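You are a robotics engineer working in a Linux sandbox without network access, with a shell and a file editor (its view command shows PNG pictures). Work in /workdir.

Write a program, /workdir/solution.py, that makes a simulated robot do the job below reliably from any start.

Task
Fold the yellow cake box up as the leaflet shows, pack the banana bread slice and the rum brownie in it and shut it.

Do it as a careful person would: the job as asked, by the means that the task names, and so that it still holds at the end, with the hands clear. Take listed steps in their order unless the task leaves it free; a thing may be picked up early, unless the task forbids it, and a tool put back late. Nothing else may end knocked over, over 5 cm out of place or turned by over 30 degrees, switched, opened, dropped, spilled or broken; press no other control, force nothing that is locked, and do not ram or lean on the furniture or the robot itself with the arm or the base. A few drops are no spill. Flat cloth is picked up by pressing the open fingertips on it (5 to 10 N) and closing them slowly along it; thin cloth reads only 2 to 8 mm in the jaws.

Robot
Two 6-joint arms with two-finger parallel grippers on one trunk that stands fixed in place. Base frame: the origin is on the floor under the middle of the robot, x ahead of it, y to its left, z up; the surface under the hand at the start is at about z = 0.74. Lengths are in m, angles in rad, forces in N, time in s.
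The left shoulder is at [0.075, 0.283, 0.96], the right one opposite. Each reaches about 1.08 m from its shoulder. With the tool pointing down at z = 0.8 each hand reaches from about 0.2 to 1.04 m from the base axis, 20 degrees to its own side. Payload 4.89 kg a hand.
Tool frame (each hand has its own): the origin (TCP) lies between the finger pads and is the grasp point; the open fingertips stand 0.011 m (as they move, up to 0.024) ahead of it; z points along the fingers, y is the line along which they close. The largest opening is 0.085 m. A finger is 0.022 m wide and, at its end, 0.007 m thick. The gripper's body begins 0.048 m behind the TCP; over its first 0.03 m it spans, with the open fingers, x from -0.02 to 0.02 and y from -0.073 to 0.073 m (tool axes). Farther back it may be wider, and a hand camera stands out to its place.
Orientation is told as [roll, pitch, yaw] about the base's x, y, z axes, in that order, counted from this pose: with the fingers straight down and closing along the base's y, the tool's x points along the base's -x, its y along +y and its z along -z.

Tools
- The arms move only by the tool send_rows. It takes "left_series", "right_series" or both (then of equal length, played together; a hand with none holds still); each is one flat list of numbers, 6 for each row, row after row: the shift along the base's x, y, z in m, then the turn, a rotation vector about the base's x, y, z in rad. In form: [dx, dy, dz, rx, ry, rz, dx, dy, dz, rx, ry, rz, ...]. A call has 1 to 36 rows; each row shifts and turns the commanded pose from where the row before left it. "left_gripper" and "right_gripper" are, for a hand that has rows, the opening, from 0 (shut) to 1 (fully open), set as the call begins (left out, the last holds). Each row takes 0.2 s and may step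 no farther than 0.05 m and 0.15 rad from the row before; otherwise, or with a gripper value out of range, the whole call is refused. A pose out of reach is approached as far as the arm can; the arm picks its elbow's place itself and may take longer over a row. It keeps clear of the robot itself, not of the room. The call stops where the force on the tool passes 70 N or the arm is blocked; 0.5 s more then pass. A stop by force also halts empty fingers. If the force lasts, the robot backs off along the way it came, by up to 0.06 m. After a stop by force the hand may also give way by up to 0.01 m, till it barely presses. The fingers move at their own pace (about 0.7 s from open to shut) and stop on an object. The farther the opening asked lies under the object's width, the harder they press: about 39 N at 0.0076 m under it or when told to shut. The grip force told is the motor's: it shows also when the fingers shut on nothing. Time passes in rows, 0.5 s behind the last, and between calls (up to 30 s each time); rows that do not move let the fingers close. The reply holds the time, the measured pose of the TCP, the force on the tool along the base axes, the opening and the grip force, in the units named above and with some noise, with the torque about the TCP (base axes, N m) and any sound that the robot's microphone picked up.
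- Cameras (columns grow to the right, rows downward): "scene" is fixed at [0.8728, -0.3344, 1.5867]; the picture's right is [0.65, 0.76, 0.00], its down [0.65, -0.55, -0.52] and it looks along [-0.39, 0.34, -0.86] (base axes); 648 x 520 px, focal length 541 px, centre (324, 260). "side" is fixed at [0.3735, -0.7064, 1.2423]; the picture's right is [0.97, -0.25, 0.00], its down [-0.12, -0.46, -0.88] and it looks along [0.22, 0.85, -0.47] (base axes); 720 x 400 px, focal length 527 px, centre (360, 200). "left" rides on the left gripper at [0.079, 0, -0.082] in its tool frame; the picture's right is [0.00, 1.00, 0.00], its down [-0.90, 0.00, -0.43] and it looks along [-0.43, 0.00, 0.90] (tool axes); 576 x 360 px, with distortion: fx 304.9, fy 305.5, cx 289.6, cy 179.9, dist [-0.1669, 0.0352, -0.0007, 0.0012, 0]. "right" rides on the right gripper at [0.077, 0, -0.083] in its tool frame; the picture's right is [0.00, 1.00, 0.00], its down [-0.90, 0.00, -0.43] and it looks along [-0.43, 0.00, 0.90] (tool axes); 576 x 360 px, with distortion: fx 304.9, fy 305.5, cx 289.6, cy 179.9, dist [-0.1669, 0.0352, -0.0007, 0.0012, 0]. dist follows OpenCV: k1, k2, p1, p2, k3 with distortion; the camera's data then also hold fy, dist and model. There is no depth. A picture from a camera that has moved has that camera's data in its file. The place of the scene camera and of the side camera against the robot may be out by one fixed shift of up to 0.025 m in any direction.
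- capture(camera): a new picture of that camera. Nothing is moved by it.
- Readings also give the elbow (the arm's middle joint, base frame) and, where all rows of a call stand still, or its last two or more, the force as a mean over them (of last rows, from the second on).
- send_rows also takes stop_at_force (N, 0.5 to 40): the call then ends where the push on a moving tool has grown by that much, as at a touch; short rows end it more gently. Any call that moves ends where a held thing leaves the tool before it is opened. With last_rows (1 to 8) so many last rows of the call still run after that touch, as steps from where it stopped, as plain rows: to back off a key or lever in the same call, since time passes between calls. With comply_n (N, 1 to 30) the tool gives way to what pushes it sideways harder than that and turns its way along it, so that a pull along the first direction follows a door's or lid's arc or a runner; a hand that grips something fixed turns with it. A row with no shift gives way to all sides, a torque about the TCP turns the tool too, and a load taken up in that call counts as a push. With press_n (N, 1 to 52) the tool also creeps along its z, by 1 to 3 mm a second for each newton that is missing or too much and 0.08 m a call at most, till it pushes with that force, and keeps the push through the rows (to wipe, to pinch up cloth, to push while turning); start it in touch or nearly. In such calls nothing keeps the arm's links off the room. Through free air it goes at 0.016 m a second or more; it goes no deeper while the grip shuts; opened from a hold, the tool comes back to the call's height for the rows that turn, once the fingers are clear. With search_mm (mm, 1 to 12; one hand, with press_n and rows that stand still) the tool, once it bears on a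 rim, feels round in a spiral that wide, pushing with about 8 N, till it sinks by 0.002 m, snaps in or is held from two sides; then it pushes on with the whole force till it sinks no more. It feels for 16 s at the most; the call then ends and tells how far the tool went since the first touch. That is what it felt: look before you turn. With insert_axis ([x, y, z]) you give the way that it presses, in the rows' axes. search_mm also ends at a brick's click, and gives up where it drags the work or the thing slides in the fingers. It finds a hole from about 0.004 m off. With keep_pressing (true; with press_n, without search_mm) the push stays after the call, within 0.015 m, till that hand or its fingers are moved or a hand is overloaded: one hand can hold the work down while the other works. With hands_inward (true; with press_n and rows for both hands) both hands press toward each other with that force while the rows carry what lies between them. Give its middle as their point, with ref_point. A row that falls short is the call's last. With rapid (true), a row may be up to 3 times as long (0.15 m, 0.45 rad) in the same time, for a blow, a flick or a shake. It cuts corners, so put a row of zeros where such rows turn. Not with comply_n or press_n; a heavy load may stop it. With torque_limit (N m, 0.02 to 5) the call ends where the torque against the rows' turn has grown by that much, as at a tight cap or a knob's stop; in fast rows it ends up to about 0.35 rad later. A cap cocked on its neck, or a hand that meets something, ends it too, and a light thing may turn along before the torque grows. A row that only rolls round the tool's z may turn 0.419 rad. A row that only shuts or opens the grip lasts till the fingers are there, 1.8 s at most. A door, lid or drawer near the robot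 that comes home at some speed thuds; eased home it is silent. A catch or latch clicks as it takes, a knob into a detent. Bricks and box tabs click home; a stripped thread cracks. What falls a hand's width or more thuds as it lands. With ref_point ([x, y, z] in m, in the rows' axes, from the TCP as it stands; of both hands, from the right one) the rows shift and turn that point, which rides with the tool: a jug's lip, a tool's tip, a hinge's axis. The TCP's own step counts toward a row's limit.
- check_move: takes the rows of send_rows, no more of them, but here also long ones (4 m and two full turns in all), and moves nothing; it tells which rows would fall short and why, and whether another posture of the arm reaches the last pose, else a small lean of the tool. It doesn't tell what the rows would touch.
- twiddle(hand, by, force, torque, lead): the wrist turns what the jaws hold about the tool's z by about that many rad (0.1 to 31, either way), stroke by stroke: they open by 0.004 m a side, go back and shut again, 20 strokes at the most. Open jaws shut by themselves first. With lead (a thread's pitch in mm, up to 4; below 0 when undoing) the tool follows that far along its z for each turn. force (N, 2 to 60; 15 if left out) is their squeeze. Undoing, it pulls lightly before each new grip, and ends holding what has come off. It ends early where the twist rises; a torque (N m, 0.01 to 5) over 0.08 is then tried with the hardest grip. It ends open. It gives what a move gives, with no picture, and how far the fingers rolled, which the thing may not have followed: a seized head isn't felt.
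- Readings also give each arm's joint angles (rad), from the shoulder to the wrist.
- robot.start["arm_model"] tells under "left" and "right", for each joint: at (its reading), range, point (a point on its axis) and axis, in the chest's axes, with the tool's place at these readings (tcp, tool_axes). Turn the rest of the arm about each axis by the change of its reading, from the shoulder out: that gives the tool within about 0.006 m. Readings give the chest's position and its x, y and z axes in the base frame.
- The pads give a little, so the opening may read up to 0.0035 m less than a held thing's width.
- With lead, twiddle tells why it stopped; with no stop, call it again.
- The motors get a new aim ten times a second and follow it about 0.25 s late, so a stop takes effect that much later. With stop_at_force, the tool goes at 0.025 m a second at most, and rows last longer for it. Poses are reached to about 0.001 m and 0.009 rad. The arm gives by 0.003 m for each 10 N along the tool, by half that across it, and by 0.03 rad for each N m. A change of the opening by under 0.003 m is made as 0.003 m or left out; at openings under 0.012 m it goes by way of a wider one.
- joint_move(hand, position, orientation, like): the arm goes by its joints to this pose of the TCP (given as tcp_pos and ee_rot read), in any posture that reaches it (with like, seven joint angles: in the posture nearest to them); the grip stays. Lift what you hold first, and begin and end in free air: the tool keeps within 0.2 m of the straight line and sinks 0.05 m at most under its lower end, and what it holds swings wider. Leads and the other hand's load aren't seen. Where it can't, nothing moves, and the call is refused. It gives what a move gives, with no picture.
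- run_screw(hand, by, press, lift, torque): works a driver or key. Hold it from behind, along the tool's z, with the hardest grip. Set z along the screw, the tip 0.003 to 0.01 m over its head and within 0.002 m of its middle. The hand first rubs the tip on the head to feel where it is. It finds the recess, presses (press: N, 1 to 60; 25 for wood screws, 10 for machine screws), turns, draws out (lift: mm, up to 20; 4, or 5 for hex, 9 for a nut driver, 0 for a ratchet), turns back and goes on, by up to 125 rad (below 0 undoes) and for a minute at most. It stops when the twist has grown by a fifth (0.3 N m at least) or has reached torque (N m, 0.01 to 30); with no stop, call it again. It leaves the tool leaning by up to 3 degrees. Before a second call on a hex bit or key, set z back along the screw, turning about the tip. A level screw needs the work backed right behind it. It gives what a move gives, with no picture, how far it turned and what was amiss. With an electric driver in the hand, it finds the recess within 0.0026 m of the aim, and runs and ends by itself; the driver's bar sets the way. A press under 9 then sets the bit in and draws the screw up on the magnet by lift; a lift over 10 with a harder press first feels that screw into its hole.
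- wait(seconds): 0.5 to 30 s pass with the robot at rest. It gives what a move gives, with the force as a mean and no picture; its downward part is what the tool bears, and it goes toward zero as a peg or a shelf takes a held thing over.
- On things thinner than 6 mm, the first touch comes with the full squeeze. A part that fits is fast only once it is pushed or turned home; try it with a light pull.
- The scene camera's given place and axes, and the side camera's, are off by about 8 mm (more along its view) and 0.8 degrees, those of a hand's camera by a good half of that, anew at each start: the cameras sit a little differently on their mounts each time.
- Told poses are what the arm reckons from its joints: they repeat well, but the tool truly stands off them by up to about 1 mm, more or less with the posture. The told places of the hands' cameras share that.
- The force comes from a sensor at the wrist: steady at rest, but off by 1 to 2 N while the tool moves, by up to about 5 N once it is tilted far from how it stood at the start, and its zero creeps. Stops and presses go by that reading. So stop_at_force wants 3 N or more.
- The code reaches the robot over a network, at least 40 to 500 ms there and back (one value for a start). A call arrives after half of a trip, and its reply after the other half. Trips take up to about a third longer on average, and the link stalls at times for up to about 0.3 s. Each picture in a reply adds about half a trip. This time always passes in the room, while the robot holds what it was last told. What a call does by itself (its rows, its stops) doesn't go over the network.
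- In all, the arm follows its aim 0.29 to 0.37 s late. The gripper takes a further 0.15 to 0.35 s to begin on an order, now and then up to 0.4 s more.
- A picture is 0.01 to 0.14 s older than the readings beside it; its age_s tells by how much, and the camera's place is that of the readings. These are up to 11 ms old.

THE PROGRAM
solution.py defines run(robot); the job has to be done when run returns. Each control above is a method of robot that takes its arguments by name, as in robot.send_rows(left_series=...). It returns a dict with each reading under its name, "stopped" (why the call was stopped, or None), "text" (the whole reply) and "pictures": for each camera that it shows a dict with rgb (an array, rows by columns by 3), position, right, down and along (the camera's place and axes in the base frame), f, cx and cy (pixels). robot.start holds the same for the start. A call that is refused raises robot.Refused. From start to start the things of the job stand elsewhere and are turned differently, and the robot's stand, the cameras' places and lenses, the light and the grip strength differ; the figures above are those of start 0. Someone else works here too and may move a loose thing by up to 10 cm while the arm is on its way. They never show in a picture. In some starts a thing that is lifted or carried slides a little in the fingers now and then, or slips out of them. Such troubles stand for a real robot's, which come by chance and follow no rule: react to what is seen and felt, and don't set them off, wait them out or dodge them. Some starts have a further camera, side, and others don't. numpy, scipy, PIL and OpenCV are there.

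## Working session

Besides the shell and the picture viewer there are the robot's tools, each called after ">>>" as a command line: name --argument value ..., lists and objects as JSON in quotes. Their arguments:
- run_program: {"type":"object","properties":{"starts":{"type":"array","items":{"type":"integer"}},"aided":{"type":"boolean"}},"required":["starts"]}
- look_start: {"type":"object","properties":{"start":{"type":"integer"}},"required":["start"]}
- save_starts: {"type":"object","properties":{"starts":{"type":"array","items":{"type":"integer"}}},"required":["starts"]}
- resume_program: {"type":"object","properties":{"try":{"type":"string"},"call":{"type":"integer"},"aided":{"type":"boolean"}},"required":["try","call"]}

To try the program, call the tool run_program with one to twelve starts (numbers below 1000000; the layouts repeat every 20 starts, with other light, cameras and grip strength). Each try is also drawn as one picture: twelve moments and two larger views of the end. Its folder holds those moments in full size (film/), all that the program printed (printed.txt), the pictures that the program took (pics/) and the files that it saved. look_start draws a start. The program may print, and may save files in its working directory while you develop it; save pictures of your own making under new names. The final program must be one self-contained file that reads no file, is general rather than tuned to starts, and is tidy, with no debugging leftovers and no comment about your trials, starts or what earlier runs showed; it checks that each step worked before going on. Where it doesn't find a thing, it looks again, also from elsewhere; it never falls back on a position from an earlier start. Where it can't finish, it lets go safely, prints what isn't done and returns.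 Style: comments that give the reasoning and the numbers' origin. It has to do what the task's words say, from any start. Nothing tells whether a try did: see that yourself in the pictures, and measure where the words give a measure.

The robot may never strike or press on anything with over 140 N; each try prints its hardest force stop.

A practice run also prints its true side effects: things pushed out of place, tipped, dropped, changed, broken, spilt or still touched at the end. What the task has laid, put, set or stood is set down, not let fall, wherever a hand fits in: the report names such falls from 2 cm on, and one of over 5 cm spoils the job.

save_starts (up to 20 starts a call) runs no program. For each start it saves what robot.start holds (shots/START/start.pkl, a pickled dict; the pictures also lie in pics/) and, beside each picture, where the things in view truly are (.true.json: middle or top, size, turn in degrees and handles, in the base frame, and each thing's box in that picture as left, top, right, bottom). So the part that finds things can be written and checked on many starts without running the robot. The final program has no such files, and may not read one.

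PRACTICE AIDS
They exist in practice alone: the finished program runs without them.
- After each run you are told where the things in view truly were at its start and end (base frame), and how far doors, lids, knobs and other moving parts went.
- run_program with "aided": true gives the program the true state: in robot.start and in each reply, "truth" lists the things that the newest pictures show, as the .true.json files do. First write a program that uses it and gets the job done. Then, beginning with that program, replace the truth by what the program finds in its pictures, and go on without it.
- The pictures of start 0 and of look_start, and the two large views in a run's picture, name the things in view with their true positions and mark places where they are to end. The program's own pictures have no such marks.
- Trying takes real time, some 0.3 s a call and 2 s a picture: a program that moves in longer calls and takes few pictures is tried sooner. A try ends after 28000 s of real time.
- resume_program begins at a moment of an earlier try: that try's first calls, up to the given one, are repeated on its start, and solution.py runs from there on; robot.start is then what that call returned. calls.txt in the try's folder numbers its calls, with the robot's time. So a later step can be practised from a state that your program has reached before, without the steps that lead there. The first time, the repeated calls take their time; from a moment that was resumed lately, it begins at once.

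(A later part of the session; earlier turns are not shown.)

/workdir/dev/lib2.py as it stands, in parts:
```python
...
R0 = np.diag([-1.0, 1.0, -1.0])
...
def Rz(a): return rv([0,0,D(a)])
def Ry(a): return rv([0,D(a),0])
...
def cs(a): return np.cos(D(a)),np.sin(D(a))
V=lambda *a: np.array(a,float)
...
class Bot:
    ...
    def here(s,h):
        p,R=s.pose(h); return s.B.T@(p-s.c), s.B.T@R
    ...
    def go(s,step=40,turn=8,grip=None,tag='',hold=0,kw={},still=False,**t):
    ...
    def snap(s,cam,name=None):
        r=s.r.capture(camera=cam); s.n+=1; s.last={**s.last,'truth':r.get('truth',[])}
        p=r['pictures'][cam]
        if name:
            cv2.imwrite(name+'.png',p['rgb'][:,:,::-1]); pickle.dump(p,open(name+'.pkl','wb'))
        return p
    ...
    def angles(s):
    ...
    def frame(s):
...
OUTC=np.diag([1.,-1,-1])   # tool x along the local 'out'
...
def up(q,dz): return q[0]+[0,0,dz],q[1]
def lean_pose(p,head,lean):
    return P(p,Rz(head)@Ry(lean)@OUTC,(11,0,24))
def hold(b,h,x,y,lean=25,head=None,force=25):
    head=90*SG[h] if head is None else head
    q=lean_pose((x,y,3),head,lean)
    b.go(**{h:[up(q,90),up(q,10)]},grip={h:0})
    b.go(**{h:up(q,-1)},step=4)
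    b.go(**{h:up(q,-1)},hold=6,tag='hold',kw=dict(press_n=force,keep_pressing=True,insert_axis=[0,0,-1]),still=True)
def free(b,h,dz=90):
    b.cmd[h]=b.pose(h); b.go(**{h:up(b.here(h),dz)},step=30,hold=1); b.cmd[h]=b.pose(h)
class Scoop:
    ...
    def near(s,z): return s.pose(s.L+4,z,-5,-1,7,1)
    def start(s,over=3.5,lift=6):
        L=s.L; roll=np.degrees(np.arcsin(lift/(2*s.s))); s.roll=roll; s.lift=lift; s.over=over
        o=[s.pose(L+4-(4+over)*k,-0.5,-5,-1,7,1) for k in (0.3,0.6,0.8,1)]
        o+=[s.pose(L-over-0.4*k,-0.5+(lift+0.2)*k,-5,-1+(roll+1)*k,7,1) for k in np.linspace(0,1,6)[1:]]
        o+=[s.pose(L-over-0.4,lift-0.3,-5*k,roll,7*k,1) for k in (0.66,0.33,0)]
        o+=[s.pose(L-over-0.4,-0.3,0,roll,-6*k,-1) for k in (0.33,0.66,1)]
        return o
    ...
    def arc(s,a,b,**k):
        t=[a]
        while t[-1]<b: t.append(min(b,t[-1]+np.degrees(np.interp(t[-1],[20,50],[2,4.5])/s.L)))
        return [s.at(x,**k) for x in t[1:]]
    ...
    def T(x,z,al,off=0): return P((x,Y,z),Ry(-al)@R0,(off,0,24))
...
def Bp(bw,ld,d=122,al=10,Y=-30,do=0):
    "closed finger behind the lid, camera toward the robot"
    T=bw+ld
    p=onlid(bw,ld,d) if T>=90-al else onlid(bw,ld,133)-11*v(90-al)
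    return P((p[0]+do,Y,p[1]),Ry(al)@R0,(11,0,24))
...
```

>>> resume_program --try "039_start7" --call 253 --aided true

```text
start 7: the program ran to its end; ended at 715 s after 22 calls; force stops 0; side effects: cake box front is still touched; cake box roll is still touched; picture: runs/040_start7/film.png
truly, at the start (base frame, m): yellow cake box middle [0.56, -0.007, 0.741], turned -87.0 degrees; banana bread slice middle [0.641, 0.279, 0.757], turned -108.0 degrees; yellow cake box inside top [0.562, -0.006, 0.743], turned -87.0 degrees; rum brownie middle [0.61, -0.298, 0.758], turned 121.0 degrees; white cake board middle [0.61, -0.298, 0.744], turned 117.0 degrees; yellow cake box right back ear middle [0.659, -0.111, 0.741], turned to 0.0 degrees (shut 90.0, open 0.0); yellow cake box right side middle [0.566, -0.116, 0.741], turned to 0.0 degrees (shut 90.0, open 0.0); yellow cake box right lid wing middle [0.751, -0.096, 0.741], turned to 0.0 degrees (shut 90.0, open 0.0); yellow cake box right front ear middle [0.469, -0.12, 0.741], turned to -0.0 degrees (shut 90.0, open 0.0); yellow cake box left side middle [0.555, 0.102, 0.741], turned to 0.0 degrees (shut 90.0, open 0.0); yellow cake box left front ear middle [0.458, 0.098, 0.741], turned to -0.0 degrees (shut 90.0, open 0.0); yellow cake box left back ear middle [0.649, 0.107, 0.741], turned to 0.0 degrees (shut 90.0, open 0.0); green cake board middle [0.641, 0.279, 0.744], turned -104.0 degrees; yellow cake box back wall middle [0.655, -0.002, 0.741], turned to -0.0 degrees (shut 90.0, open 0.0); yellow cake box front wall middle [0.466, -0.011, 0.741], turned to -0.0 degrees (shut 90.0, open 0.0); yellow cake box lid middle [0.743, 0.002, 0.741], turned to 0.0 degrees (shut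 90.0, open 0.0)
truly, at the end (base frame, m): yellow cake box middle [0.567, -0.004, 0.742], turned -89.0 degrees; banana bread slice middle [0.641, 0.279, 0.757], turned -108.0 degrees; yellow cake box inside top [0.568, -0.004, 0.743], turned -89.0 degrees; rum brownie middle [0.61, -0.298, 0.758], turned 121.0 degrees; yellow cake box wall top middle [0.499, -0.006, 0.786], turned to 91.8 degrees (shut 90.0, open 0.0); yellow cake box front wall middle [0.495, -0.006, 0.764], turned to 90.5 degrees (shut 90.0, open 0.0); yellow cake box inner wall middle [0.503, -0.006, 0.764], turned to 87.3 degrees (shut 90.0, open 0.0); yellow cake box left side middle [0.565, 0.081, 0.764], turned to 91.7 degrees (shut 90.0, open 0.0); yellow cake box right front ear middle [0.5, -0.063, 0.763], turned to 90.0 degrees (shut 90.0, open 0.0); yellow cake box right side middle [0.569, -0.09, 0.764], turned to 91.7 degrees (shut 90.0, open 0.0); yellow cake box right back ear middle [0.635, -0.063, 0.763], turned to 93.5 degrees (shut 90.0, open 0.0); yellow cake box left back ear middle [0.632, 0.058, 0.763], turned to 93.3 degrees (shut 90.0, open 0.0); yellow cake box back wall middle [0.66, -0.002, 0.748], turned to 16.6 degrees (shut 90.0, open 0.0); yellow cake box right lid wing middle [0.69, -0.08, 0.825], turned to 101.2 degrees (shut 90.0, open 0.0); yellow cake box lid middle [0.703, -0.001, 0.817], turned to 54.5 degrees (shut 90.0, open 0.0); yellow cake box left lid wing middle [0.686, 0.077, 0.825], turned to 101.5 degrees (shut 90.0, open 0.0)
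truly, parts that move: yellow cake box right back ear turns from 90 (shut) to 0 (open) degrees: 0 at the start, 0 to 145.2 on the way, 93.5 at the end; yellow cake box right side turns from 90 (shut) to 0 (open) degrees: 0 at the start, 0 to 91.7 on the way, 91.7 at the end; yellow cake box right lid wing turns from 90 (shut) to 0 (open) degrees: 0 at the start, 0 to 122 on the way, 101.2 at the end; yellow cake box right front ear turns from 90 (shut) to 0 (open) degrees: -0 at the start, -0 to 90 on the way, 90 at the end; yellow cake box left side turns from 90 (shut) to 0 (open) degrees: 0 at the start, 0 to 91.7 on the way, 91.7 at the end; yellow cake box left front ear turns from 90 (shut) to 0 (open) degrees: -0 at the start, -0 to -0 on the way, -0 at the end; yellow cake box left back ear turns from 90 (shut) to 0 (open) degrees: 0 at the start, 0 to 144.5 on the way, 93.3 at the end; yellow cake box back wall turns from 90 (shut) to 0 (open) degrees: -0 at the start, -0 to 52.8 on the way, 16.6 at the end
frame [566.8  -3.6 740. ] 1.99
[2] down r tip=(274 -31 166) e=(-7.0 -0.6 126.2) F=(-0.2 -0.5 0.7) op=0/26 | BW=16 FW=90 IW=87 LBE=93 LF=49 LLW=102 LS=90 Ld=7 RLW=101 RS=90 WT=92
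[3] raise r tip=(134 -30 177) e=(1.0 0.2 0.8) F=(2.3 0.1 2.6) op=0/22 | BW=53 LF=61 Ld=21 RBE=93
[4] bw r tip=(7 -30 111) e=(0.0 0.2 0.8) F=(-1.6 -0.0 5.0) op=0/22 | BW=25 LBE=144 LF=50 LLW=123 LS=92 Ld=113 RBE=145 RLW=122 RS=92
[5] back r tip=(190 -30 229) e=(0.1 -0.2 0.1) F=(0.2 -0.7 0.8) op=0/26 | BW=12 LBE=93 LLW=102 Ld=52 RBE=94 RLW=101
[6] over r tip=(146 -15 147) e=(-0.1 -0.2 0.4) F=(-1.5 -0.7 1.8) op=56/0 | 
[7] bw r tip=(-29 -15 148) e=(-0.0 0.1 0.1) F=(0.2 -1.0 1.0) op=56/0 | BW=17 Ld=55
[8] ld r tip=(-53 -14 118) e=(-0.3 0.6 -0.5) F=(-0.0 -0.6 1.4) op=56/0 | 
[10] 58,42 r tip=(-45 -16 109) e=(0.3 -0.9 0.3) F=(0.2 -0.0 2.1) op=56/0 | 
[11] 60,60 r tip=(-41 -15 99) e=(-0.0 0.3 0.4) F=(-0.1 -0.1 1.1) op=56/0 | 
[12] 64,80 r tip=(-38 -15 86) e=(-0.3 0.4 0.1) F=(1.2 -0.1 1.1) op=56/0 | 
[13] 68,104 r tip=(-29 -15 73) e=(0.5 -0.6 -0.4) F=(1.3 0.1 0.5) op=56/0 | 
[14] 73,106 r tip=(-30 -15 65) e=(-0.1 -0.2 -0.0) F=(1.5 0.5 0.4) op=56/0 | 
[15] 78,102 r tip=(-32 -14 59) e=(0.1 0.8 -0.3) F=(1.3 -0.2 0.8) op=56/0 | 
[17] lid83 r tip=(-36 -16 56) e=(-0.3 -0.6 0.3) F=(1.2 -0.2 0.2) op=56/0 | 
[18] lid88 r tip=(-36 -15 52) e=(-0.0 0.0 -0.2) F=(0.0 -0.3 0.9) op=56/0 | 
[19] lid92 r tip=(-36 -15 50) e=(-0.4 0.1 0.3) F=(-0.3 -0.2 1.8) op=56/0 | 
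[20] off r tip=(-36 -15 100) e=(0.2 0.1 -0.2) F=(0.3 -0.3 1.1) op=56/0 |
```

```bash
cd /workdir
cat dev/e20.py; cut -c1-200 runs/033_start7/printed.txt; python3 lay.py --help 2>/dev/null | head -3; grep -n "flap\|wing" lay.py | head
```

```text
def run(robot):
    b=Bot(robot); b.snap('side'); b.frame()
    for h,o in (('right','left'),('left','right')):
        sg=SG[h]; S=Scoop(90*sg,(195,82*sg,0),38,w=30,lead=-sg)
        b.go(**{h:up(S.near(0),130),o:up(lean_pose((185,-30*sg,3),-90*sg,22),130)},grip={h:0,o:0})
        hold(b,o,185,-30*sg,22)
        flatten(b,h,S)
        free(b,o,110)
    S=Scoop(0,(249.6,-30,0),36.4,w=30,flip=True)
    b.go(right=up(S.near(0),130),left=up(lean_pose((180,40,3),90,18),130),grip={'right':30})
    hold(b,'left',180,40,18)
    t=scoop(b,'right',S)
    b.go(right=S.arc(t,100),hold=1,tag='arc')
    b.go(right=S.arc(35,100)[::-2],hold=1,tag='back')
    b.go(right=up(b.here('right'),80)); free(b,'left',110)
    b.snap('side','s3'); b.snap('scene','s4')
frame [566.6  -4.4 740. ] 2.29
[5] hold l tip=(185 20 6) e=(-0.1 -0.1 0.0) F=(-8.2 1.0 20.8) op=0/23 | IW=87 LBE=93 LF=4 LFE=90 LLW=47 LS=90 RBE=93 RLW=46 RS=90
[7] flat r tip=(195 -63 7) e=(-0.1 0.2 1.2) F=(-0.1 -2.1 3.7) op=0/23 | RLW=168
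[8] rel r tip=(195 -114 100) e=(-0.1 0.1 -0.0) F=(0.5 0.6 0.1) op=0/27 | RLW=101
[13] hold r tip=(184 -20 6) e=(-0.8 -0.3 -0.3) F=(-4.5 -2.1 20.6) op=0/23 | RFE=90
[15] flat l tip=(195 63 8) e=(0.1 -0.7 1.4) F=(-1.8 2.2 3.4) op=0/24 | LLW=169
[16] rel l tip=(195 115 100) e=(0.2 0.0 -0.0) F=(0.1 0.2 -0.3) op=0/27 | LLW=102
[21] hold l tip=(180 29 6) e=(0.2 -0.6 0.3) F=(-7.9 0.9 21.2) op=0/23 | 
[23] table r tip=(303 -29 1) e=(-0.1 -0.4 1.6) F=(0.3 -0.3 4.6) op=30/0 | 
table at -0.42
[24] push r tip=(300 -30 1) e=(3.9 -1.2 0.7) F=(12.9 1.5 1.3) op=30/0 | 
[25] lift r tip=(299 -30 4) e=(3.0 -1.3 0.3) F=(11.5 1.3 -0.8) op=30/0 | LF=14
[26] swap r tip=(297 -33 3) e=(2.3 -0.9 0.7) F=(8.6 0.1 1.2) op=30/0 | 
[27] arc r tip=(295 -33 4) e=(36.9 -6.4 -20.5) F=(8.8 -1.1 2.9) op=30/0 | LF=16 box=[-1.  1.  0.],-1,0
[28] back r tip=(295 -34 4) e=(6.0 -6.2 -12.2) F=(10.0 -0.7 2.3) op=30/0 | box=[-1.  2.  0.],-1,0
0 yaw -1 white [999 999 999  69  68] green [999 999  64  34   7]
1 yaw 11 white [999 999  89  34  40] green [999 999 999  98  61]
2 yaw 17 white [ 87  59  46  70 103] green [999 168 144 121 100]
```

View /workdir/v/blank.png

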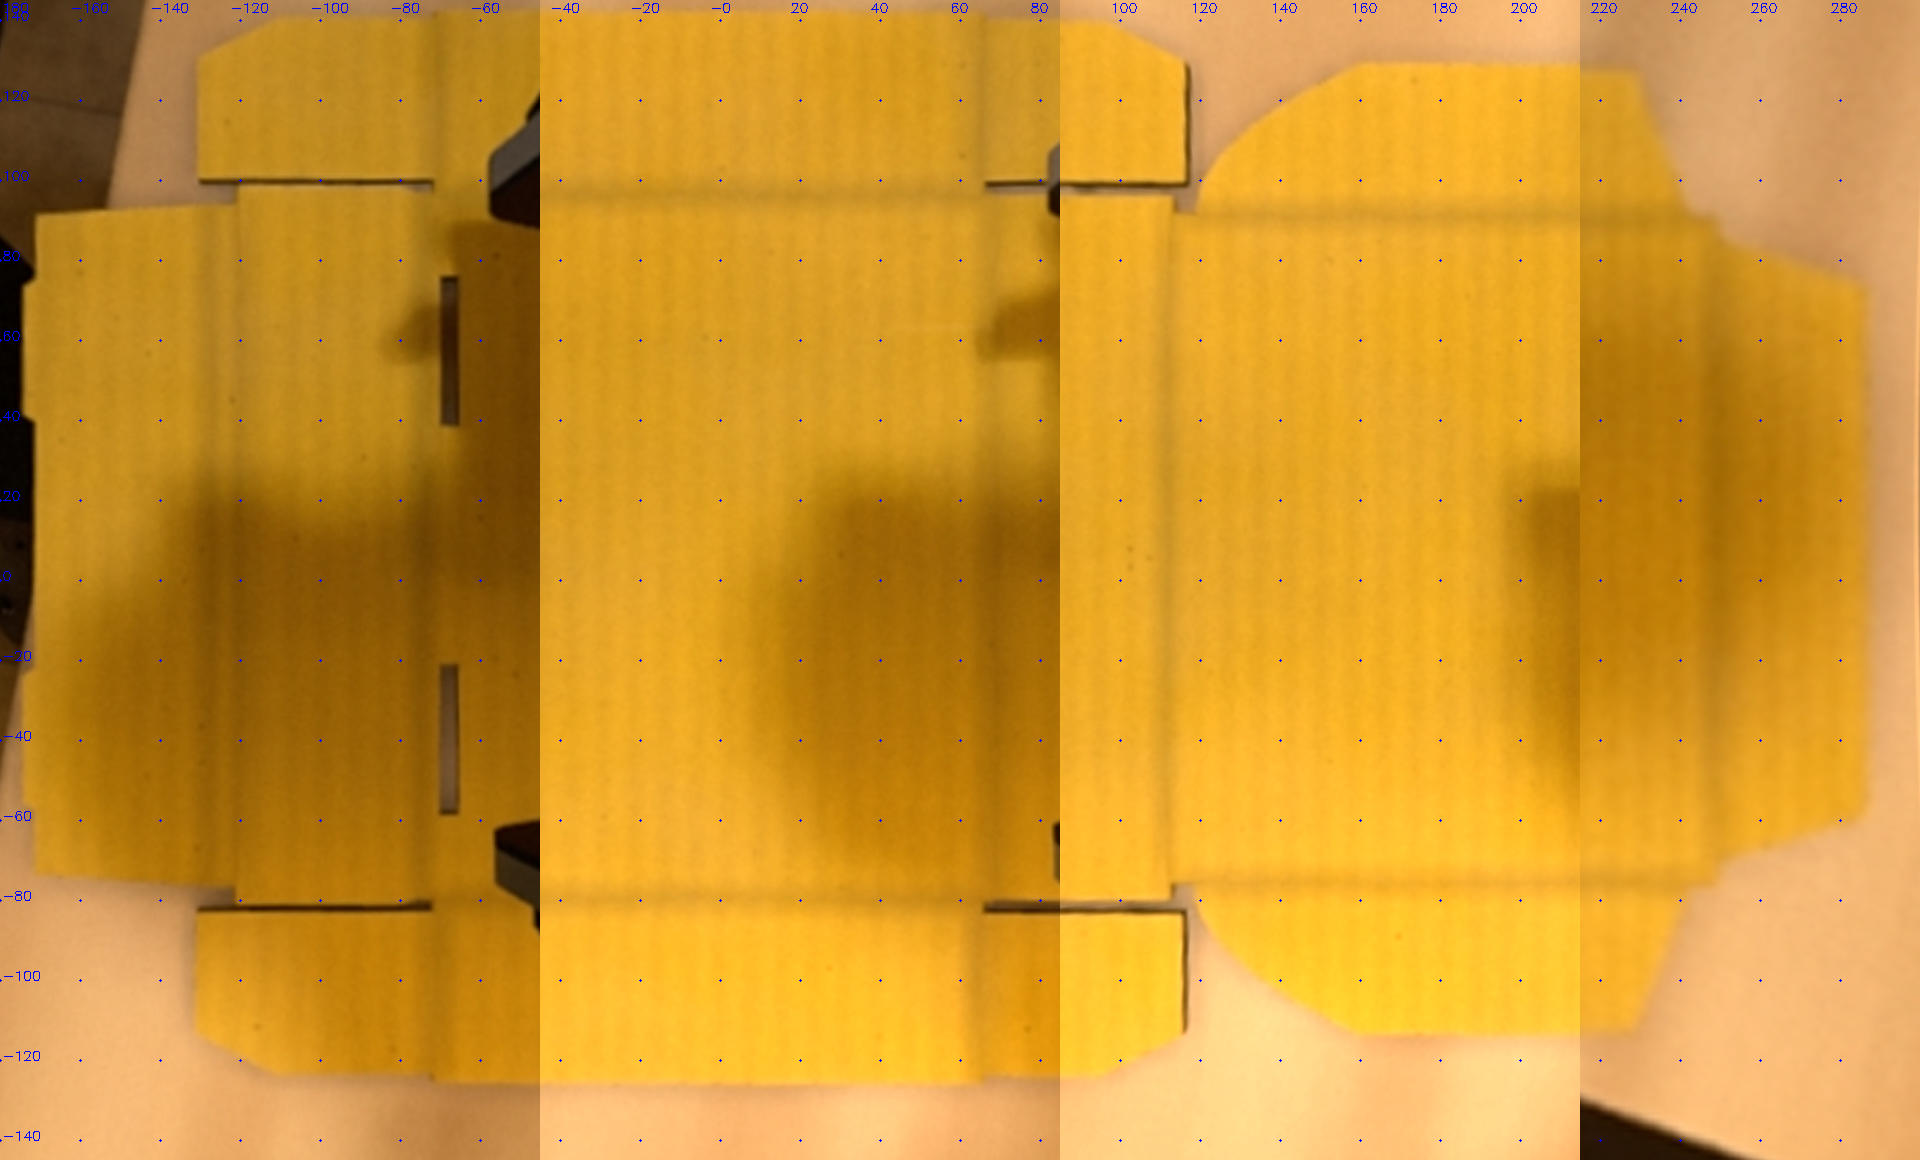

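```bash
cd /workdir; python3 - <<'E'
import pickle,numpy as np
np.set_printoptions(precision=4,suppress=True,linewidth=160)
for k in (7,0,3):
    s=pickle.load(open(f'shots/{k}/start.pkl','rb'))
    print(k,s['chest position'],s['chest axes'])
    for h in ('left','right'):
        m=s['arm_model'][h]
        if k==7:
            for a,v in m.items(): print(h,a,np.array(v).round(4).tolist())
        else: print(h,np.array(m['point'])[0], s[h+'_tcp_pos'])
E
grep -c . runs/040_start7/calls.txt
```

```text
7 [0.0, -0.0001, 0.9601] [[1.0, 0.0, 0.0], [0.0, 1.0, 0.0], [0.0, 0.0, 1.0]]
left at [0.2197, 0.0566, 0.0, 1.6469, 1.7034, 1.5703, 0.2187]
left range [[-2.9671, 2.9671], [-1.6581, 1.9548], [0.0, 0.0], [0.0349, 2.8623], [-1.1519, 4.7648], [-2.9671, 2.9671], [-3.0543, 3.0543]]
left point [[0.06, 0.42, 0.0], [0.0299, 0.2853, 0.0], [0.0299, 0.2853, 0.0], [0.0819, 0.4079, 0.4243], [0.4611, 0.3233, 0.3725], [0.4335, 0.1993, 0.3725], [0.5311, 0.1775, 0.2725]]
left axis [[0.0, 0.0, -1.0], [0.2179, 0.976, 0.0], [0.0, 0.0, 0.0], [0.2179, 0.976, 0.0], [-0.2179, -0.976, 0.0], [0.976, -0.2179, 0.0001], [0.0, 0.0006, 1.0]]
275Traceback (most recent call last):
  File "<stdin>", line 9, in <module>
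numpy._core._exceptions._UFuncOutputCastingError: Cannot cast ufunc 'multiply' output from dtype('float64') to dtype('bool') with casting rule 'same_kind'
```

```bash
cd /workdir; python3 - <<'E'
import pickle,numpy as np
np.set_printoptions(precision=4,suppress=True,linewidth=160)
s=pickle.load(open(f'shots/7/start.pkl','rb'))
for h in ('left','right'):
    for a,v in s['arm_model'][h].items(): print(h,a,v)
print(s['right_tcp_pos'],s['right_elbow'],s['left_elbow'])
for k in range(20):
    s=pickle.load(open(f'shots/{k}/start.pkl','rb'))
    print(k,s['chest position'],np.array(s['arm_model']['left']['point'])[0], s['left_tcp_pos'],s['right_tcp_pos'],list(s['pictures']))
E
```

```text
left at [0.21974, 0.05655, 0.0, 1.64689, 1.70344, 1.57027, 0.21869]
left range [[-2.96706, 2.96706], [-1.65806, 1.95477], [0.0, 0.0], [0.03491, 2.86234], [-1.15192, 4.76475], [-2.96706, 2.96706], [-3.05433, 3.05433]]
left point [[0.06, 0.42, 0.0], [0.0299, 0.2853, 0.0], [0.0299, 0.2853, 0.0], [0.0819, 0.4079, 0.4243], [0.4611, 0.3233, 0.3725], [0.4335, 0.1993, 0.3725], [0.5311, 0.1775, 0.2725]]
left axis [[0.0, 0.0, -1.0], [0.2179, 0.976, 0.0], [0.0, 0.0, 0.0], [0.2179, 0.976, 0.0], [-0.2179, -0.976, 0.0], [0.976, -0.2179, 0.0001], [0.0, 0.0006, 1.0]]
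left slides [False, False, False, False, False, False, False]
left tcp [0.5311, 0.1774, 0.1305]
left tool_axes [[-1.0, 0.001, 0.0], [0.001, 1.0, -0.0006], [0.0, -0.0006, -1.0]]
right at [0.04294, 0.22201, 0.0, 1.63031, 1.85162, 1.5708, 0.04311]
right range [[-2.96706, 2.96706], [-1.65806, 1.95477], [0.0, 0.0], [0.03491, 2.86234], [-1.15192, 4.76475], [-2.96706, 2.96706], [-3.05433, 3.05433]]
right point [[0.06, -0.42, 0.0], [0.0541, -0.2821, 0.0], [0.0541, -0.2821, 0.0], [0.1532, -0.409, 0.4146], [0.5294, -0.3928, 0.3057], [0.5239, -0.2659, 0.3057], [0.6238, -0.2616, 0.2056]]
right axis [[0.0, 0.0, 1.0], [-0.043, 0.9991, 0.0], [0.0, 0.0, 0.0], [-0.043, 0.9991, 0.0], [0.043, -0.9991, 0.0], [-0.9991, -0.043, 0.0007], [-0.0007, 0.0, -1.0]]
right slides [False, False, False, False, False, False, False]
right tcp [0.6237, -0.2616, 0.0636]
right tool_axes [[-1.0, 0.0001, 0.0007], [0.0001, 1.0, 0.0], [-0.0007, 0.0, -1.0]]
[0.6238, -0.2615, 1.0236] [0.153, -0.4091, 1.375] [0.0819, 0.4079, 1.3839]
0 [0.0, 0.0001, 0.9599] [0.06 0.42 0.  ] [0.7002, 0.3563, 1.0512] [0.5056, -0.2419, 1.0693] ['scene', 'right', 'left', 'side']
1 [-0.0001, -0.0002, 0.9603] [0.06 0.42 0.  ] [0.5451, 0.1303, 1.0054] [0.6756, -0.311, 0.995] ['scene', 'right', 'left', 'side']
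2 [-0.0001, 0.0001, 0.96] [0.06 0.42 0.  ] [0.6754, 0.2333, 1.0045] [0.6763, -0.2995, 1.077] ['scene', 'right', 'left', 'side']
3 [-0.0, -0.0002, 0.96] [0.06 0.42 0.  ] [0.5241, 0.1985, 1.0788] [0.5301, -0.182, 1.0506] ['scene', 'right', 'left', 'side']
4 [-0.0001, 0.0, 0.9601] [0.06 0.42 0.  ] [0.5494, 0.1113, 1.0768] [0.6431, -0.4051, 1.017] ['scene', 'right', 'left', 'side']
5 [0.0001, 0.0001, 0.96] [0.06 0.42 0.  ] [0.6888, 0.4016, 1.0121] [0.6217, -0.2183, 0.989] ['scene', 'right', 'left', 'side']
6 [-0.0001, 0.0001, 0.9603] [0.06 0.42 0.  ] [0.5652, 0.2654, 1.0533] [0.5896, -0.2755, 1.0649] ['scene', 'right', 'left', 'side']
7 [0.0, -0.0001, 0.9601] [0.06 0.42 0.  ] [0.531, 0.1776, 1.0906] [0.6238, -0.2615, 1.0236] ['scene', 'right', 'left', 'side']
8 [-0.0001, 0.0, 0.96] [0.06 0.42 0.  ] [0.5032, 0.2461, 1.0831] [0.5453, -0.1297, 1.0655] ['scene', 'right', 'left', 'side']
9 [0.0, 0.0, 0.96] [0.06 0.42 0.  ] [0.5252, 0.195, 1.0328] [0.5239, -0.2817, 1.0185] ['scene', 'right', 'left', 'side']
10 [0.0002, 0.0001, 0.9599] [0.06 0.42 0.  ] [0.5473, 0.1204, 1.0535] [0.4631, -0.3711, 1.0831] ['scene', 'right', 'left', 'side']
11 [-0.0002, 0.0001, 0.96] [0.06 0.42 0.  ] [0.5327, 0.1746, 1.0669] [0.5262, -0.1933, 1.088] ['scene', 'right', 'left', 'side']
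12 [0.0, 0.0001, 0.96] [0.06 0.42 0.  ] [0.6159, 0.385, 1.0213] [0.6071, -0.1711, 1.0229] ['scene', 'right', 'left', 'side']
13 [0.0, -0.0, 0.9598] [0.06 0.42 0.  ] [0.5626, 0.2219, 1.0477] [0.6814, -0.3528, 1.0494] ['scene', 'right', 'left', 'side']
14 [-0.0003, -0.0001, 0.9602] [0.06 0.42 0.  ] [0.5779, 0.3637, 0.988] [0.5877, -0.1532, 1.0042] ['scene', 'right', 'left', 'side']
15 [-0.0001, 0.0, 0.9601] [0.06 0.42 0.  ] [0.6005, 0.1285, 1.0508] [0.5703, -0.4184, 1.0818] ['scene', 'right', 'left', 'side']
16 [0.0001, 0.0, 0.9601] [0.06 0.42 0.  ] [0.6802, 0.3283, 1.0661] [0.5258, -0.1939, 1.0812] ['scene', 'right', 'left', 'side']
17 [0.0001, 0.0, 0.9601] [0.06 0.42 0.  ] [0.6252, 0.3262, 1.0643] [0.616, -0.255, 1.0103] ['scene', 'right', 'left', 'side']
18 [0.0, -0.0, 0.9602] [0.06 0.42 0.  ] [0.5955, 0.2883, 1.0568] [0.707, -0.2774, 1.0048] ['scene', 'right', 'left', 'side']
19 [0.0, 0.0002, 0.9599] [0.06 0.42 0.  ] [0.5603, 0.0099, 1.0709] [0.5756, -0.4516, 1.0848] ['scene', 'right', 'left', 'side']
```

```bash
cd /workdir; cat > dev/ik.py <<'E'
import numpy as np, pickle
from scipy.spatial.transform import Rotation as Rot
S=pickle.load(open('/workdir/shots/7/start.pkl','rb'))
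class Arm:
    def __init__(s,h):
        m=S['arm_model'][h]; k=[0,1,3,4,5,6]
        s.q0=np.array(m['at'])[k]; s.rg=np.array(m['range'])[k]; s.pt=np.array(m['point'])[k]*1000+[0,0,960]; s.ax=np.array(m['axis'])[k]
        s.ax/=np.linalg.norm(s.ax,axis=1)[:,None]
        s.tcp=np.array(m['tcp'])*1000+[0,0,960]; s.R=Rot.from_matrix(np.array(m['tool_axes']).T).as_matrix(); s.q=s.q0.copy()
    def fk(s,q):
        R=np.eye(3); t=np.zeros(3); P=[];A=[]
        for i in range(6):
            P.append(R@s.pt[i]+t); A.append(R@s.ax[i])
            Q=Rot.from_rotvec(A[-1]*(q[i]-s.q0[i])).as_matrix(); R=Q@R; t=Q@(t-P[-1])+P[-1]
        return R@s.tcp+t,R@s.R,np.array(P),np.array(A)
    def ik(s,p,R):
        q=s.q.copy()
        for it in range(60):
            t,Q,P,A=s.fk(q); e=np.r_[p-t,200*Rot.from_matrix(R@Q.T).as_rotvec()]
            if np.linalg.norm(e)<0.05: break
            J=np.r_[np.cross(A,t-P).T,200*A.T]; d=np.linalg.solve(J.T@J+4*np.eye(6),J.T@e)
            q=np.clip(q+d/max(1,np.abs(d).max()/0.3),s.rg[:,0],s.rg[:,1])
        s.q=q; return q,np.linalg.norm(e)
E
cat > dev/e26.py <<'E'
def run(robot):
    b=Bot(robot); b.snap('side'); b.frame()
    S=Scoop(0,(249.6,-30,0),36.4,w=30,flip=True)
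    q=b.here('right'); b.go(right=(q[0]+[8,0,0],q[1]),grip={'right':0},hold=3)
    R=Ry(-3)@OUTC
    def q(t,do=0,r=30):
        c,s=cs(t); p,Q=P(S.O+V(r*c+1.5*s+do,0,1.5+r*s-1.5*c),R,(-11,0,24)); return p,Q@Rz(180)
    b.go(right=[q(35,8)]+[q(t) for t in np.linspace(40,172,18)],step=6,hold=2,tag='flat')
    b.last={**b.last,**robot.wait(seconds=10)}; b.n+=1
    b.go(right=[q(t) for t in np.linspace(172,85,6)[1:]]+[q(80,15)],hold=1,step=20,tag='rel')
    free(b,'left',110)
    b.go(left=up(lean_pose((-30,12,3),90,25),120)); hold(b,'left',-30,12,25)
    S=Scoop(0,(71.7,-30,0),179.4,w=30,flip=True)
    b.go(right=S.near(8),grip={'right':30}); b.go(right=S.near(-2),step=3,hold=3,tag='table'); S.z=b.here('right')[0][2]-S.near(0)[0][2]
    st=S.start()
    b.go(right=st[:4],hold=2,tag='push'); b.go(right=st[4:9],hold=2,tag='lift'); b.go(right=st[9:],hold=2,tag='swap')
    b.go(right=S.arc(1.6,10,amax=8),hold=1,tag='arc')
    b.go(right=S.arc(10,30,amax=8)[::2],hold=1,tag='arc')
    b.go(right=S.arc(30,60,amax=8)[::2],hold=1,tag='arc')
    b.snap('side','s1')
E
cat dev/lib2.py dev/e26.py > solution.py
```

```text
(no output)
```

>>> resume_program --try "037_start7" --call 238 --aided true

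```text
start 7: the program ran to its end; ended at 686 s after 19 calls; force stops 0; side effects: cake box is still touched; cake box lid is still touched; picture: runs/041_start7/film.png
truly, at the start (base frame, m): yellow cake box middle [0.56, -0.007, 0.741], turned -87.0 degrees; banana bread slice middle [0.641, 0.279, 0.757], turned -108.0 degrees; yellow cake box inside top [0.562, -0.006, 0.743], turned -87.0 degrees; rum brownie middle [0.61, -0.298, 0.758], turned 121.0 degrees; white cake board middle [0.61, -0.298, 0.744], turned 117.0 degrees; yellow cake box right back ear middle [0.659, -0.111, 0.741], turned to 0.0 degrees (shut 90.0, open 0.0); yellow cake box right side middle [0.566, -0.116, 0.741], turned to 0.0 degrees (shut 90.0, open 0.0); yellow cake box right lid wing middle [0.751, -0.096, 0.741], turned to 0.0 degrees (shut 90.0, open 0.0); yellow cake box right front ear middle [0.469, -0.12, 0.741], turned to -0.0 degrees (shut 90.0, open 0.0); yellow cake box left side middle [0.555, 0.102, 0.741], turned to 0.0 degrees (shut 90.0, open 0.0); yellow cake box left front ear middle [0.458, 0.098, 0.741], turned to -0.0 degrees (shut 90.0, open 0.0); yellow cake box left back ear middle [0.649, 0.107, 0.741], turned to 0.0 degrees (shut 90.0, open 0.0); green cake board middle [0.641, 0.279, 0.744], turned -104.0 degrees; yellow cake box back wall middle [0.655, -0.002, 0.741], turned to -0.0 degrees (shut 90.0, open 0.0); yellow cake box front wall middle [0.466, -0.011, 0.741], turned to -0.0 degrees (shut 90.0, open 0.0); yellow cake box lid middle [0.743, 0.002, 0.741], turned to 0.0 degrees (shut 90.0, open 0.0)
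truly, at the end (base frame, m): yellow cake box middle [0.567, -0.004, 0.741], turned -88.0 degrees; banana bread slice middle [0.641, 0.279, 0.757], turned -108.0 degrees; yellow cake box inside top [0.568, -0.004, 0.743], turned -88.0 degrees; rum brownie middle [0.61, -0.298, 0.758], turned 121.0 degrees; yellow cake box inner wall middle [0.502, -0.006, 0.764], turned to 87.2 degrees (shut 90.0, open 0.0); yellow cake box front wall middle [0.495, -0.006, 0.764], turned to 89.4 degrees (shut 90.0, open 0.0); yellow cake box wall top middle [0.498, -0.006, 0.786], turned to 91.9 degrees (shut 90.0, open 0.0); yellow cake box lid flap middle [0.71, 0.001, 0.899], turned to 102.2 degrees (shut 90.0, open 0.0); yellow cake box left side middle [0.564, 0.083, 0.764], turned to 89.6 degrees (shut 90.0, open 0.0); yellow cake box lid middle [0.697, 0.0, 0.835], turned to 12.9 degrees (shut 90.0, open 0.0); yellow cake box right lid wing middle [0.686, -0.079, 0.845], turned to 101.2 degrees (shut 90.0, open 0.0); yellow cake box right side middle [0.569, -0.09, 0.764], turned to 89.6 degrees (shut 90.0, open 0.0); yellow cake box left back ear middle [0.632, 0.059, 0.764], turned to 93.1 degrees (shut 90.0, open 0.0); yellow cake box back wall middle [0.653, -0.001, 0.759], turned to 50.0 degrees (shut 90.0, open 0.0); yellow cake box right back ear middle [0.635, -0.063, 0.764], turned to 93.3 degrees (shut 90.0, open 0.0); yellow cake box left lid wing middle [0.682, 0.078, 0.845], turned to 101.6 degrees (shut 90.0, open 0.0)
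truly, parts that move: yellow cake box right back ear turns from 90 (shut) to 0 (open) degrees: 0 at the start, 0 to 93.4 on the way, 93.3 at the end; yellow cake box right side turns from 90 (shut) to 0 (open) degrees: 0 at the start, 0 to 89.6 on the way, 89.6 at the end; yellow cake box right lid wing turns from 90 (shut) to 0 (open) degrees: 0 at the start, 0 to 101.3 on the way, 101.2 at the end; yellow cake box right front ear turns from 90 (shut) to 0 (open) degrees: -0 at the start, -0 to -0 on the way, -0 at the end; yellow cake box left side turns from 90 (shut) to 0 (open) degrees: 0 at the start, 0 to 89.6 on the way, 89.6 at the end; yellow cake box left front ear turns from 90 (shut) to 0 (open) degrees: -0 at the start, -0 to -0 on the way, -0 at the end; yellow cake box left back ear turns from 90 (shut) to 0 (open) degrees: 0 at the start, 0 to 93.1 on the way, 93.1 at the end; yellow cake box back wall turns from 90 (shut) to 0 (open) degrees: -0 at the start, -0.1 to 50 on the way, 50 at the end
frame [566.6  -3.5 740. ] 1.74
[3] flat r tip=(231 -30 8) e=(0.0 -0.0 0.6) F=(0.9 -1.5 3.7) op=0/23 | IW=87 LBE=93 LF=169 LLW=102 LS=90 RBE=93 RLW=101 RS=90 WT=92
[5] rel r tip=(283 -30 31) e=(0.3 -0.0 -0.3) F=(0.3 -0.3 0.8) op=0/26 | LF=102
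[10] hold l tip=(-30 2 7) e=(0.4 0.1 0.3) F=(-6.4 1.6 21.8) op=0/22 | FW=89
[12] table r tip=(268 -28 1) e=(0.2 0.2 1.3) F=(2.2 -0.1 3.6) op=30/0 | 
[13] push r tip=(264 -28 1) e=(2.7 -0.1 0.8) F=(11.6 0.5 0.4) op=30/0 | LF=106
[14] lift r tip=(263 -28 5) e=(2.6 -0.0 1.2) F=(11.4 2.0 -0.1) op=30/0 | LF=109 Ld=2
[15] swap r tip=(263 -31 3) e=(2.4 0.3 1.2) F=(9.4 -0.3 1.5) op=30/0 | 
[16] arc r tip=(256 -31 23) e=(0.8 -0.4 -0.1) F=(4.6 -1.5 1.8) op=30/0 | BW=6 LF=106 Ld=6
[17] arc r tip=(235 -29 80) e=(0.0 0.6 -0.7) F=(2.2 -1.2 1.2) op=30/0 | BW=19 LF=102 Ld=14
[18] arc r tip=(172 -30 148) e=(-0.2 -0.2 0.5) F=(1.9 -0.9 1.0) op=30/0 | BW=50 Ld=13
```

```bash
cd /workdir; tail -2 runs/041_start7/calls.txt; cat > dev/e27.py <<'E'
def run(robot):
    b=Bot(robot); b.snap('side'); b.frame()
    free(b,'left',110)
    R=Ry(-25)@Rz(90)@Ry(20)@OUTC; q=P((-69,78,48),R,(11,3,24))
    b.go(left=[up(q,70),up(q,10)]); b.go(left=up(q,-1),step=4)
    b.go(left=up(q,-1),hold=6,tag='hold',kw=dict(press_n=25,keep_pressing=True,insert_axis=[0,0,-1]),still=True)
    b.go(right=Bp(50,13,al=5),grip={'right':0},hold=3,tag='shut')
    b.go(right=[Bp(a,13+(a-50)/3,al=5) for a in np.linspace(50,90,8)],hold=1,tag='bw')
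    for bw,ld in ((90,35),(90,50),(89,62),(87,70),(86,76),(86,80),(87,84),(89,87),(90,90),(90,92)):
        b.go(right=Bp(bw,ld,110,al=5),step=12 if ld<65 else 3,hold=2,tag=f'lid{bw},{ld}')
        if ld==80: b.snap('side','s1')
    b.snap('side','s2')
    b.go(right=up(b.here('right'),50),step=4,hold=2,tag='off')
    b.last={**b.last,**robot.wait(seconds=5)}; b.snap('side','s3'); print(b.angles())
E
cat dev/lib2.py dev/e27.py > solution.py
```

```text
256 686.0 s send_rows
257 686.2 s capture
```

>>> resume_program --try "041_start7" --call 256 --aided true

```text
start 7: the program ran to its end; ended at 726 s after 22 calls; force stops 0; side effects: cake box left side is still touched; picture: runs/042_start7/film.png
truly, at the start (base frame, m): yellow cake box middle [0.56, -0.007, 0.741], turned -87.0 degrees; banana bread slice middle [0.641, 0.279, 0.757], turned -108.0 degrees; yellow cake box inside top [0.562, -0.006, 0.743], turned -87.0 degrees; rum brownie middle [0.61, -0.298, 0.758], turned 121.0 degrees; white cake board middle [0.61, -0.298, 0.744], turned 117.0 degrees; yellow cake box right back ear middle [0.659, -0.111, 0.741], turned to 0.0 degrees (shut 90.0, open 0.0); yellow cake box right side middle [0.566, -0.116, 0.741], turned to 0.0 degrees (shut 90.0, open 0.0); yellow cake box right lid wing middle [0.751, -0.096, 0.741], turned to 0.0 degrees (shut 90.0, open 0.0); yellow cake box right front ear middle [0.469, -0.12, 0.741], turned to -0.0 degrees (shut 90.0, open 0.0); yellow cake box left side middle [0.555, 0.102, 0.741], turned to 0.0 degrees (shut 90.0, open 0.0); yellow cake box left front ear middle [0.458, 0.098, 0.741], turned to -0.0 degrees (shut 90.0, open 0.0); yellow cake box left back ear middle [0.649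, 0.107, 0.741], turned to 0.0 degrees (shut 90.0, open 0.0); green cake board middle [0.641, 0.279, 0.744], turned -104.0 degrees; yellow cake box back wall middle [0.655, -0.002, 0.741], turned to -0.0 degrees (shut 90.0, open 0.0); yellow cake box front wall middle [0.466, -0.011, 0.741], turned to -0.0 degrees (shut 90.0, open 0.0); yellow cake box lid middle [0.743, 0.002, 0.741], turned to 0.0 degrees (shut 90.0, open 0.0)
truly, at the end (base frame, m): yellow cake box middle [0.51, -0.002, 0.743], turned -89.0 degrees; banana bread slice middle [0.641, 0.279, 0.757], turned -108.0 degrees; yellow cake box inside top [0.512, -0.002, 0.745], turned -89.0 degrees; rum brownie middle [0.61, -0.298, 0.758], turned 121.0 degrees; yellow cake box left side middle [0.51, 0.085, 0.764], turned to 89.6 degrees (shut 90.0, open 0.0); yellow cake box wall top middle [0.442, -0.002, 0.788], turned to 91.8 degrees (shut 90.0, open 0.0); yellow cake box inner wall middle [0.446, -0.002, 0.766], turned to 87.3 degrees (shut 90.0, open 0.0); yellow cake box front wall middle [0.439, -0.002, 0.766], turned to 89.4 degrees (shut 90.0, open 0.0); yellow cake box left back ear middle [0.577, 0.061, 0.765], turned to 92.9 degrees (shut 90.0, open 0.0); yellow cake box right back ear middle [0.578, -0.062, 0.767], turned to 93.1 degrees (shut 90.0, open 0.0); yellow cake box right side middle [0.511, -0.088, 0.767], turned to 89.6 degrees (shut 90.0, open 0.0); yellow cake box back wall middle [0.604, 0.0, 0.749], turned to 16.4 degrees (shut 90.0, open 0.0); yellow cake box right lid wing middle [0.688, -0.077, 0.792], turned to 101.2 degrees (shut 90.0, open 0.0); yellow cake box lid middle [0.689, 0.001, 0.774], turned to -0.3 degrees (shut 90.0, open 0.0); yellow cake box left lid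 wing middle [0.686, 0.08, 0.79], turned to 101.6 degrees (shut 90.0, open 0.0); yellow cake box lid flap middle [0.744, 0.002, 0.809], turned to 101.9 degrees (shut 90.0, open 0.0)
truly, parts that move: yellow cake box right back ear turns from 90 (shut) to 0 (open) degrees: 0 at the start, 0 to 93.3 on the way, 93.1 at the end; yellow cake box right side turns from 90 (shut) to 0 (open) degrees: 0 at the start, 0 to 89.6 on the way, 89.6 at the end; yellow cake box right lid wing turns from 90 (shut) to 0 (open) degrees: 0 at the start, 0 to 101.3 on the way, 101.2 at the end; yellow cake box right front ear turns from 90 (shut) to 0 (open) degrees: -0 at the start, -0 to -0 on the way, -0 at the end; yellow cake box left side turns from 90 (shut) to 0 (open) degrees: 0 at the start, 0 to 89.6 on the way, 89.6 at the end; yellow cake box left front ear turns from 90 (shut) to 0 (open) degrees: -0 at the start, -0 to -0 on the way, -0 at the end; yellow cake box left back ear turns from 90 (shut) to 0 (open) degrees: 0 at the start, 0 to 93.1 on the way, 92.9 at the end; yellow cake box back wall turns from 90 (shut) to 0 (open) degrees: -0 at the start, -0 to 50 on the way, 16.4 at the end
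frame [566.6  -3.8 740. ] 1.63
[5] hold l tip=(-74 68 22) e=(-0.0 0.2 -26.7) F=(-0.6 -0.2 10.0) op=0/27 | BW=16 FW=89 IW=87 LBE=93 LF=102 LLW=102 LS=90 RBE=93 RLW=101 RS=90 WT=92 box=[-56.   4.   0.],-2,0
[6] shut r tip=(173 -30 142) e=(0.4 0.3 -0.3) F=(0.4 -0.4 1.4) op=0/26 | box=[-56.   4.   1.],-2,1
[7] bw r tip=(30 -31 156) e=(-0.2 -0.6 0.2) F=(0.8 -0.5 1.0) op=0/26 | box=[-56.   4.   1.],-2,1
[8] lid90,35 r tip=(20 -30 137) e=(-0.3 -0.4 -0.0) F=(0.3 -0.5 1.5) op=0/26 | box=[-57.   3.   1.],-2,1
[9] lid90,50 r tip=(-1 -30 118) e=(0.2 0.2 0.1) F=(0.5 -0.4 1.4) op=0/26 | box=[-57.   3.   1.],-2,1
[10] lid89,62 r tip=(-12 -29 100) e=(-0.3 0.7 -0.6) F=(0.4 -0.3 1.0) op=0/26 | box=[-57.   3.   1.],-2,1
[11] lid87,70 r tip=(-15 -31 90) e=(0.9 -0.7 0.3) F=(0.1 -0.5 1.1) op=0/27 | box=[-57.   3.   1.],-2,1
[12] lid86,76 r tip=(-19 -30 81) e=(-0.8 -0.4 -0.3) F=(1.0 -0.4 1.6) op=0/27 | box=[-57.   3.   1.],-2,1
[13] lid86,80 r tip=(-20 -30 74) e=(0.3 0.2 0.1) F=(1.0 -0.2 2.0) op=0/26 | box=[-57.   3.   1.],-2,1
[15] lid87,84 r tip=(-23 -29 64) e=(0.1 0.7 0.0) F=(0.4 -0.0 1.4) op=0/26 | box=[-57.   3.   1.],-1,1
[16] lid89,87 r tip=(-26 -31 54) e=(-0.5 -0.8 -0.5) F=(0.7 -0.6 1.9) op=0/26 | box=[-57.   3.   1.],-1,1
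[17] lid90,90 r tip=(-27 -30 47) e=(0.7 -0.1 0.1) F=(0.7 -0.2 2.0) op=0/27 | box=[-57.   3.   1.],-1,1
[18] lid90,92 r tip=(-27 -30 44) e=(-0.0 0.1 0.4) F=(0.4 -0.1 1.8) op=0/27 | box=[-57.   3.   1.],-1,1
[20] off r tip=(-28 -30 93) e=(-0.5 -0.1 -1.0) F=(0.6 0.0 1.3) op=0/26 | box=[-57.   3.   1.],-1,1
box=[-57.   3.   1.],-1,1
```

```bash
cd /workdir
cat > dev/e27.py <<'E'
def run(robot):
    b=Bot(robot); b.snap('side'); b.frame()
    S=Scoop(0,(71.7,-30,0),179.4,w=30,flip=True); S.start(); S.roll=0
    b.go(right=S.arc(14,60,amax=8)[::-3],hold=1,tag='back')
    free(b,'left',110)
    R=Ry(-12)@R0@Rz(0); q=P((-73,10,48.2),R,(-6,0,24))
    b.go(left=[up(q,70),up(q,10)]); b.go(left=up(q,-1),step=4)
    b.go(left=up(q,-1),hold=6,tag='hold',kw=dict(press_n=40,keep_pressing=True,insert_axis=[0,0,-1]),still=True)
    b.go(right=S.arc(14,60,amax=8)[::3],hold=1,tag='arc')
    b.go(right=Bp(50,13,al=5),grip={'right':0},hold=3,tag='shut')
    b.go(right=[Bp(a,13+(a-50)/3,al=5) for a in np.linspace(50,90,8)],hold=1,tag='bw')
    for bw,ld in ((90,35),(90,50),(89,62),(87,70),(86,76),(86,80),(87,84),(89,87),(90,90),(90,92)):
        b.go(right=Bp(bw,ld,110 if ld<55 else 95,al=5 if ld<55 else 15),step=12 if ld<65 else 3,hold=2,tag=f'lid{bw},{ld}')
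        if ld==80: b.snap('side','s1')
    b.snap('side','s2')
    b.go(right=up(b.here('right'),50),step=4,hold=2,tag='off')
    b.last={**b.last,**robot.wait(seconds=5)}; b.snap('side','s3'); print(b.angles())
E
cat dev/lib2.py dev/e27.py > solution.py
```

```text
(no output)
```

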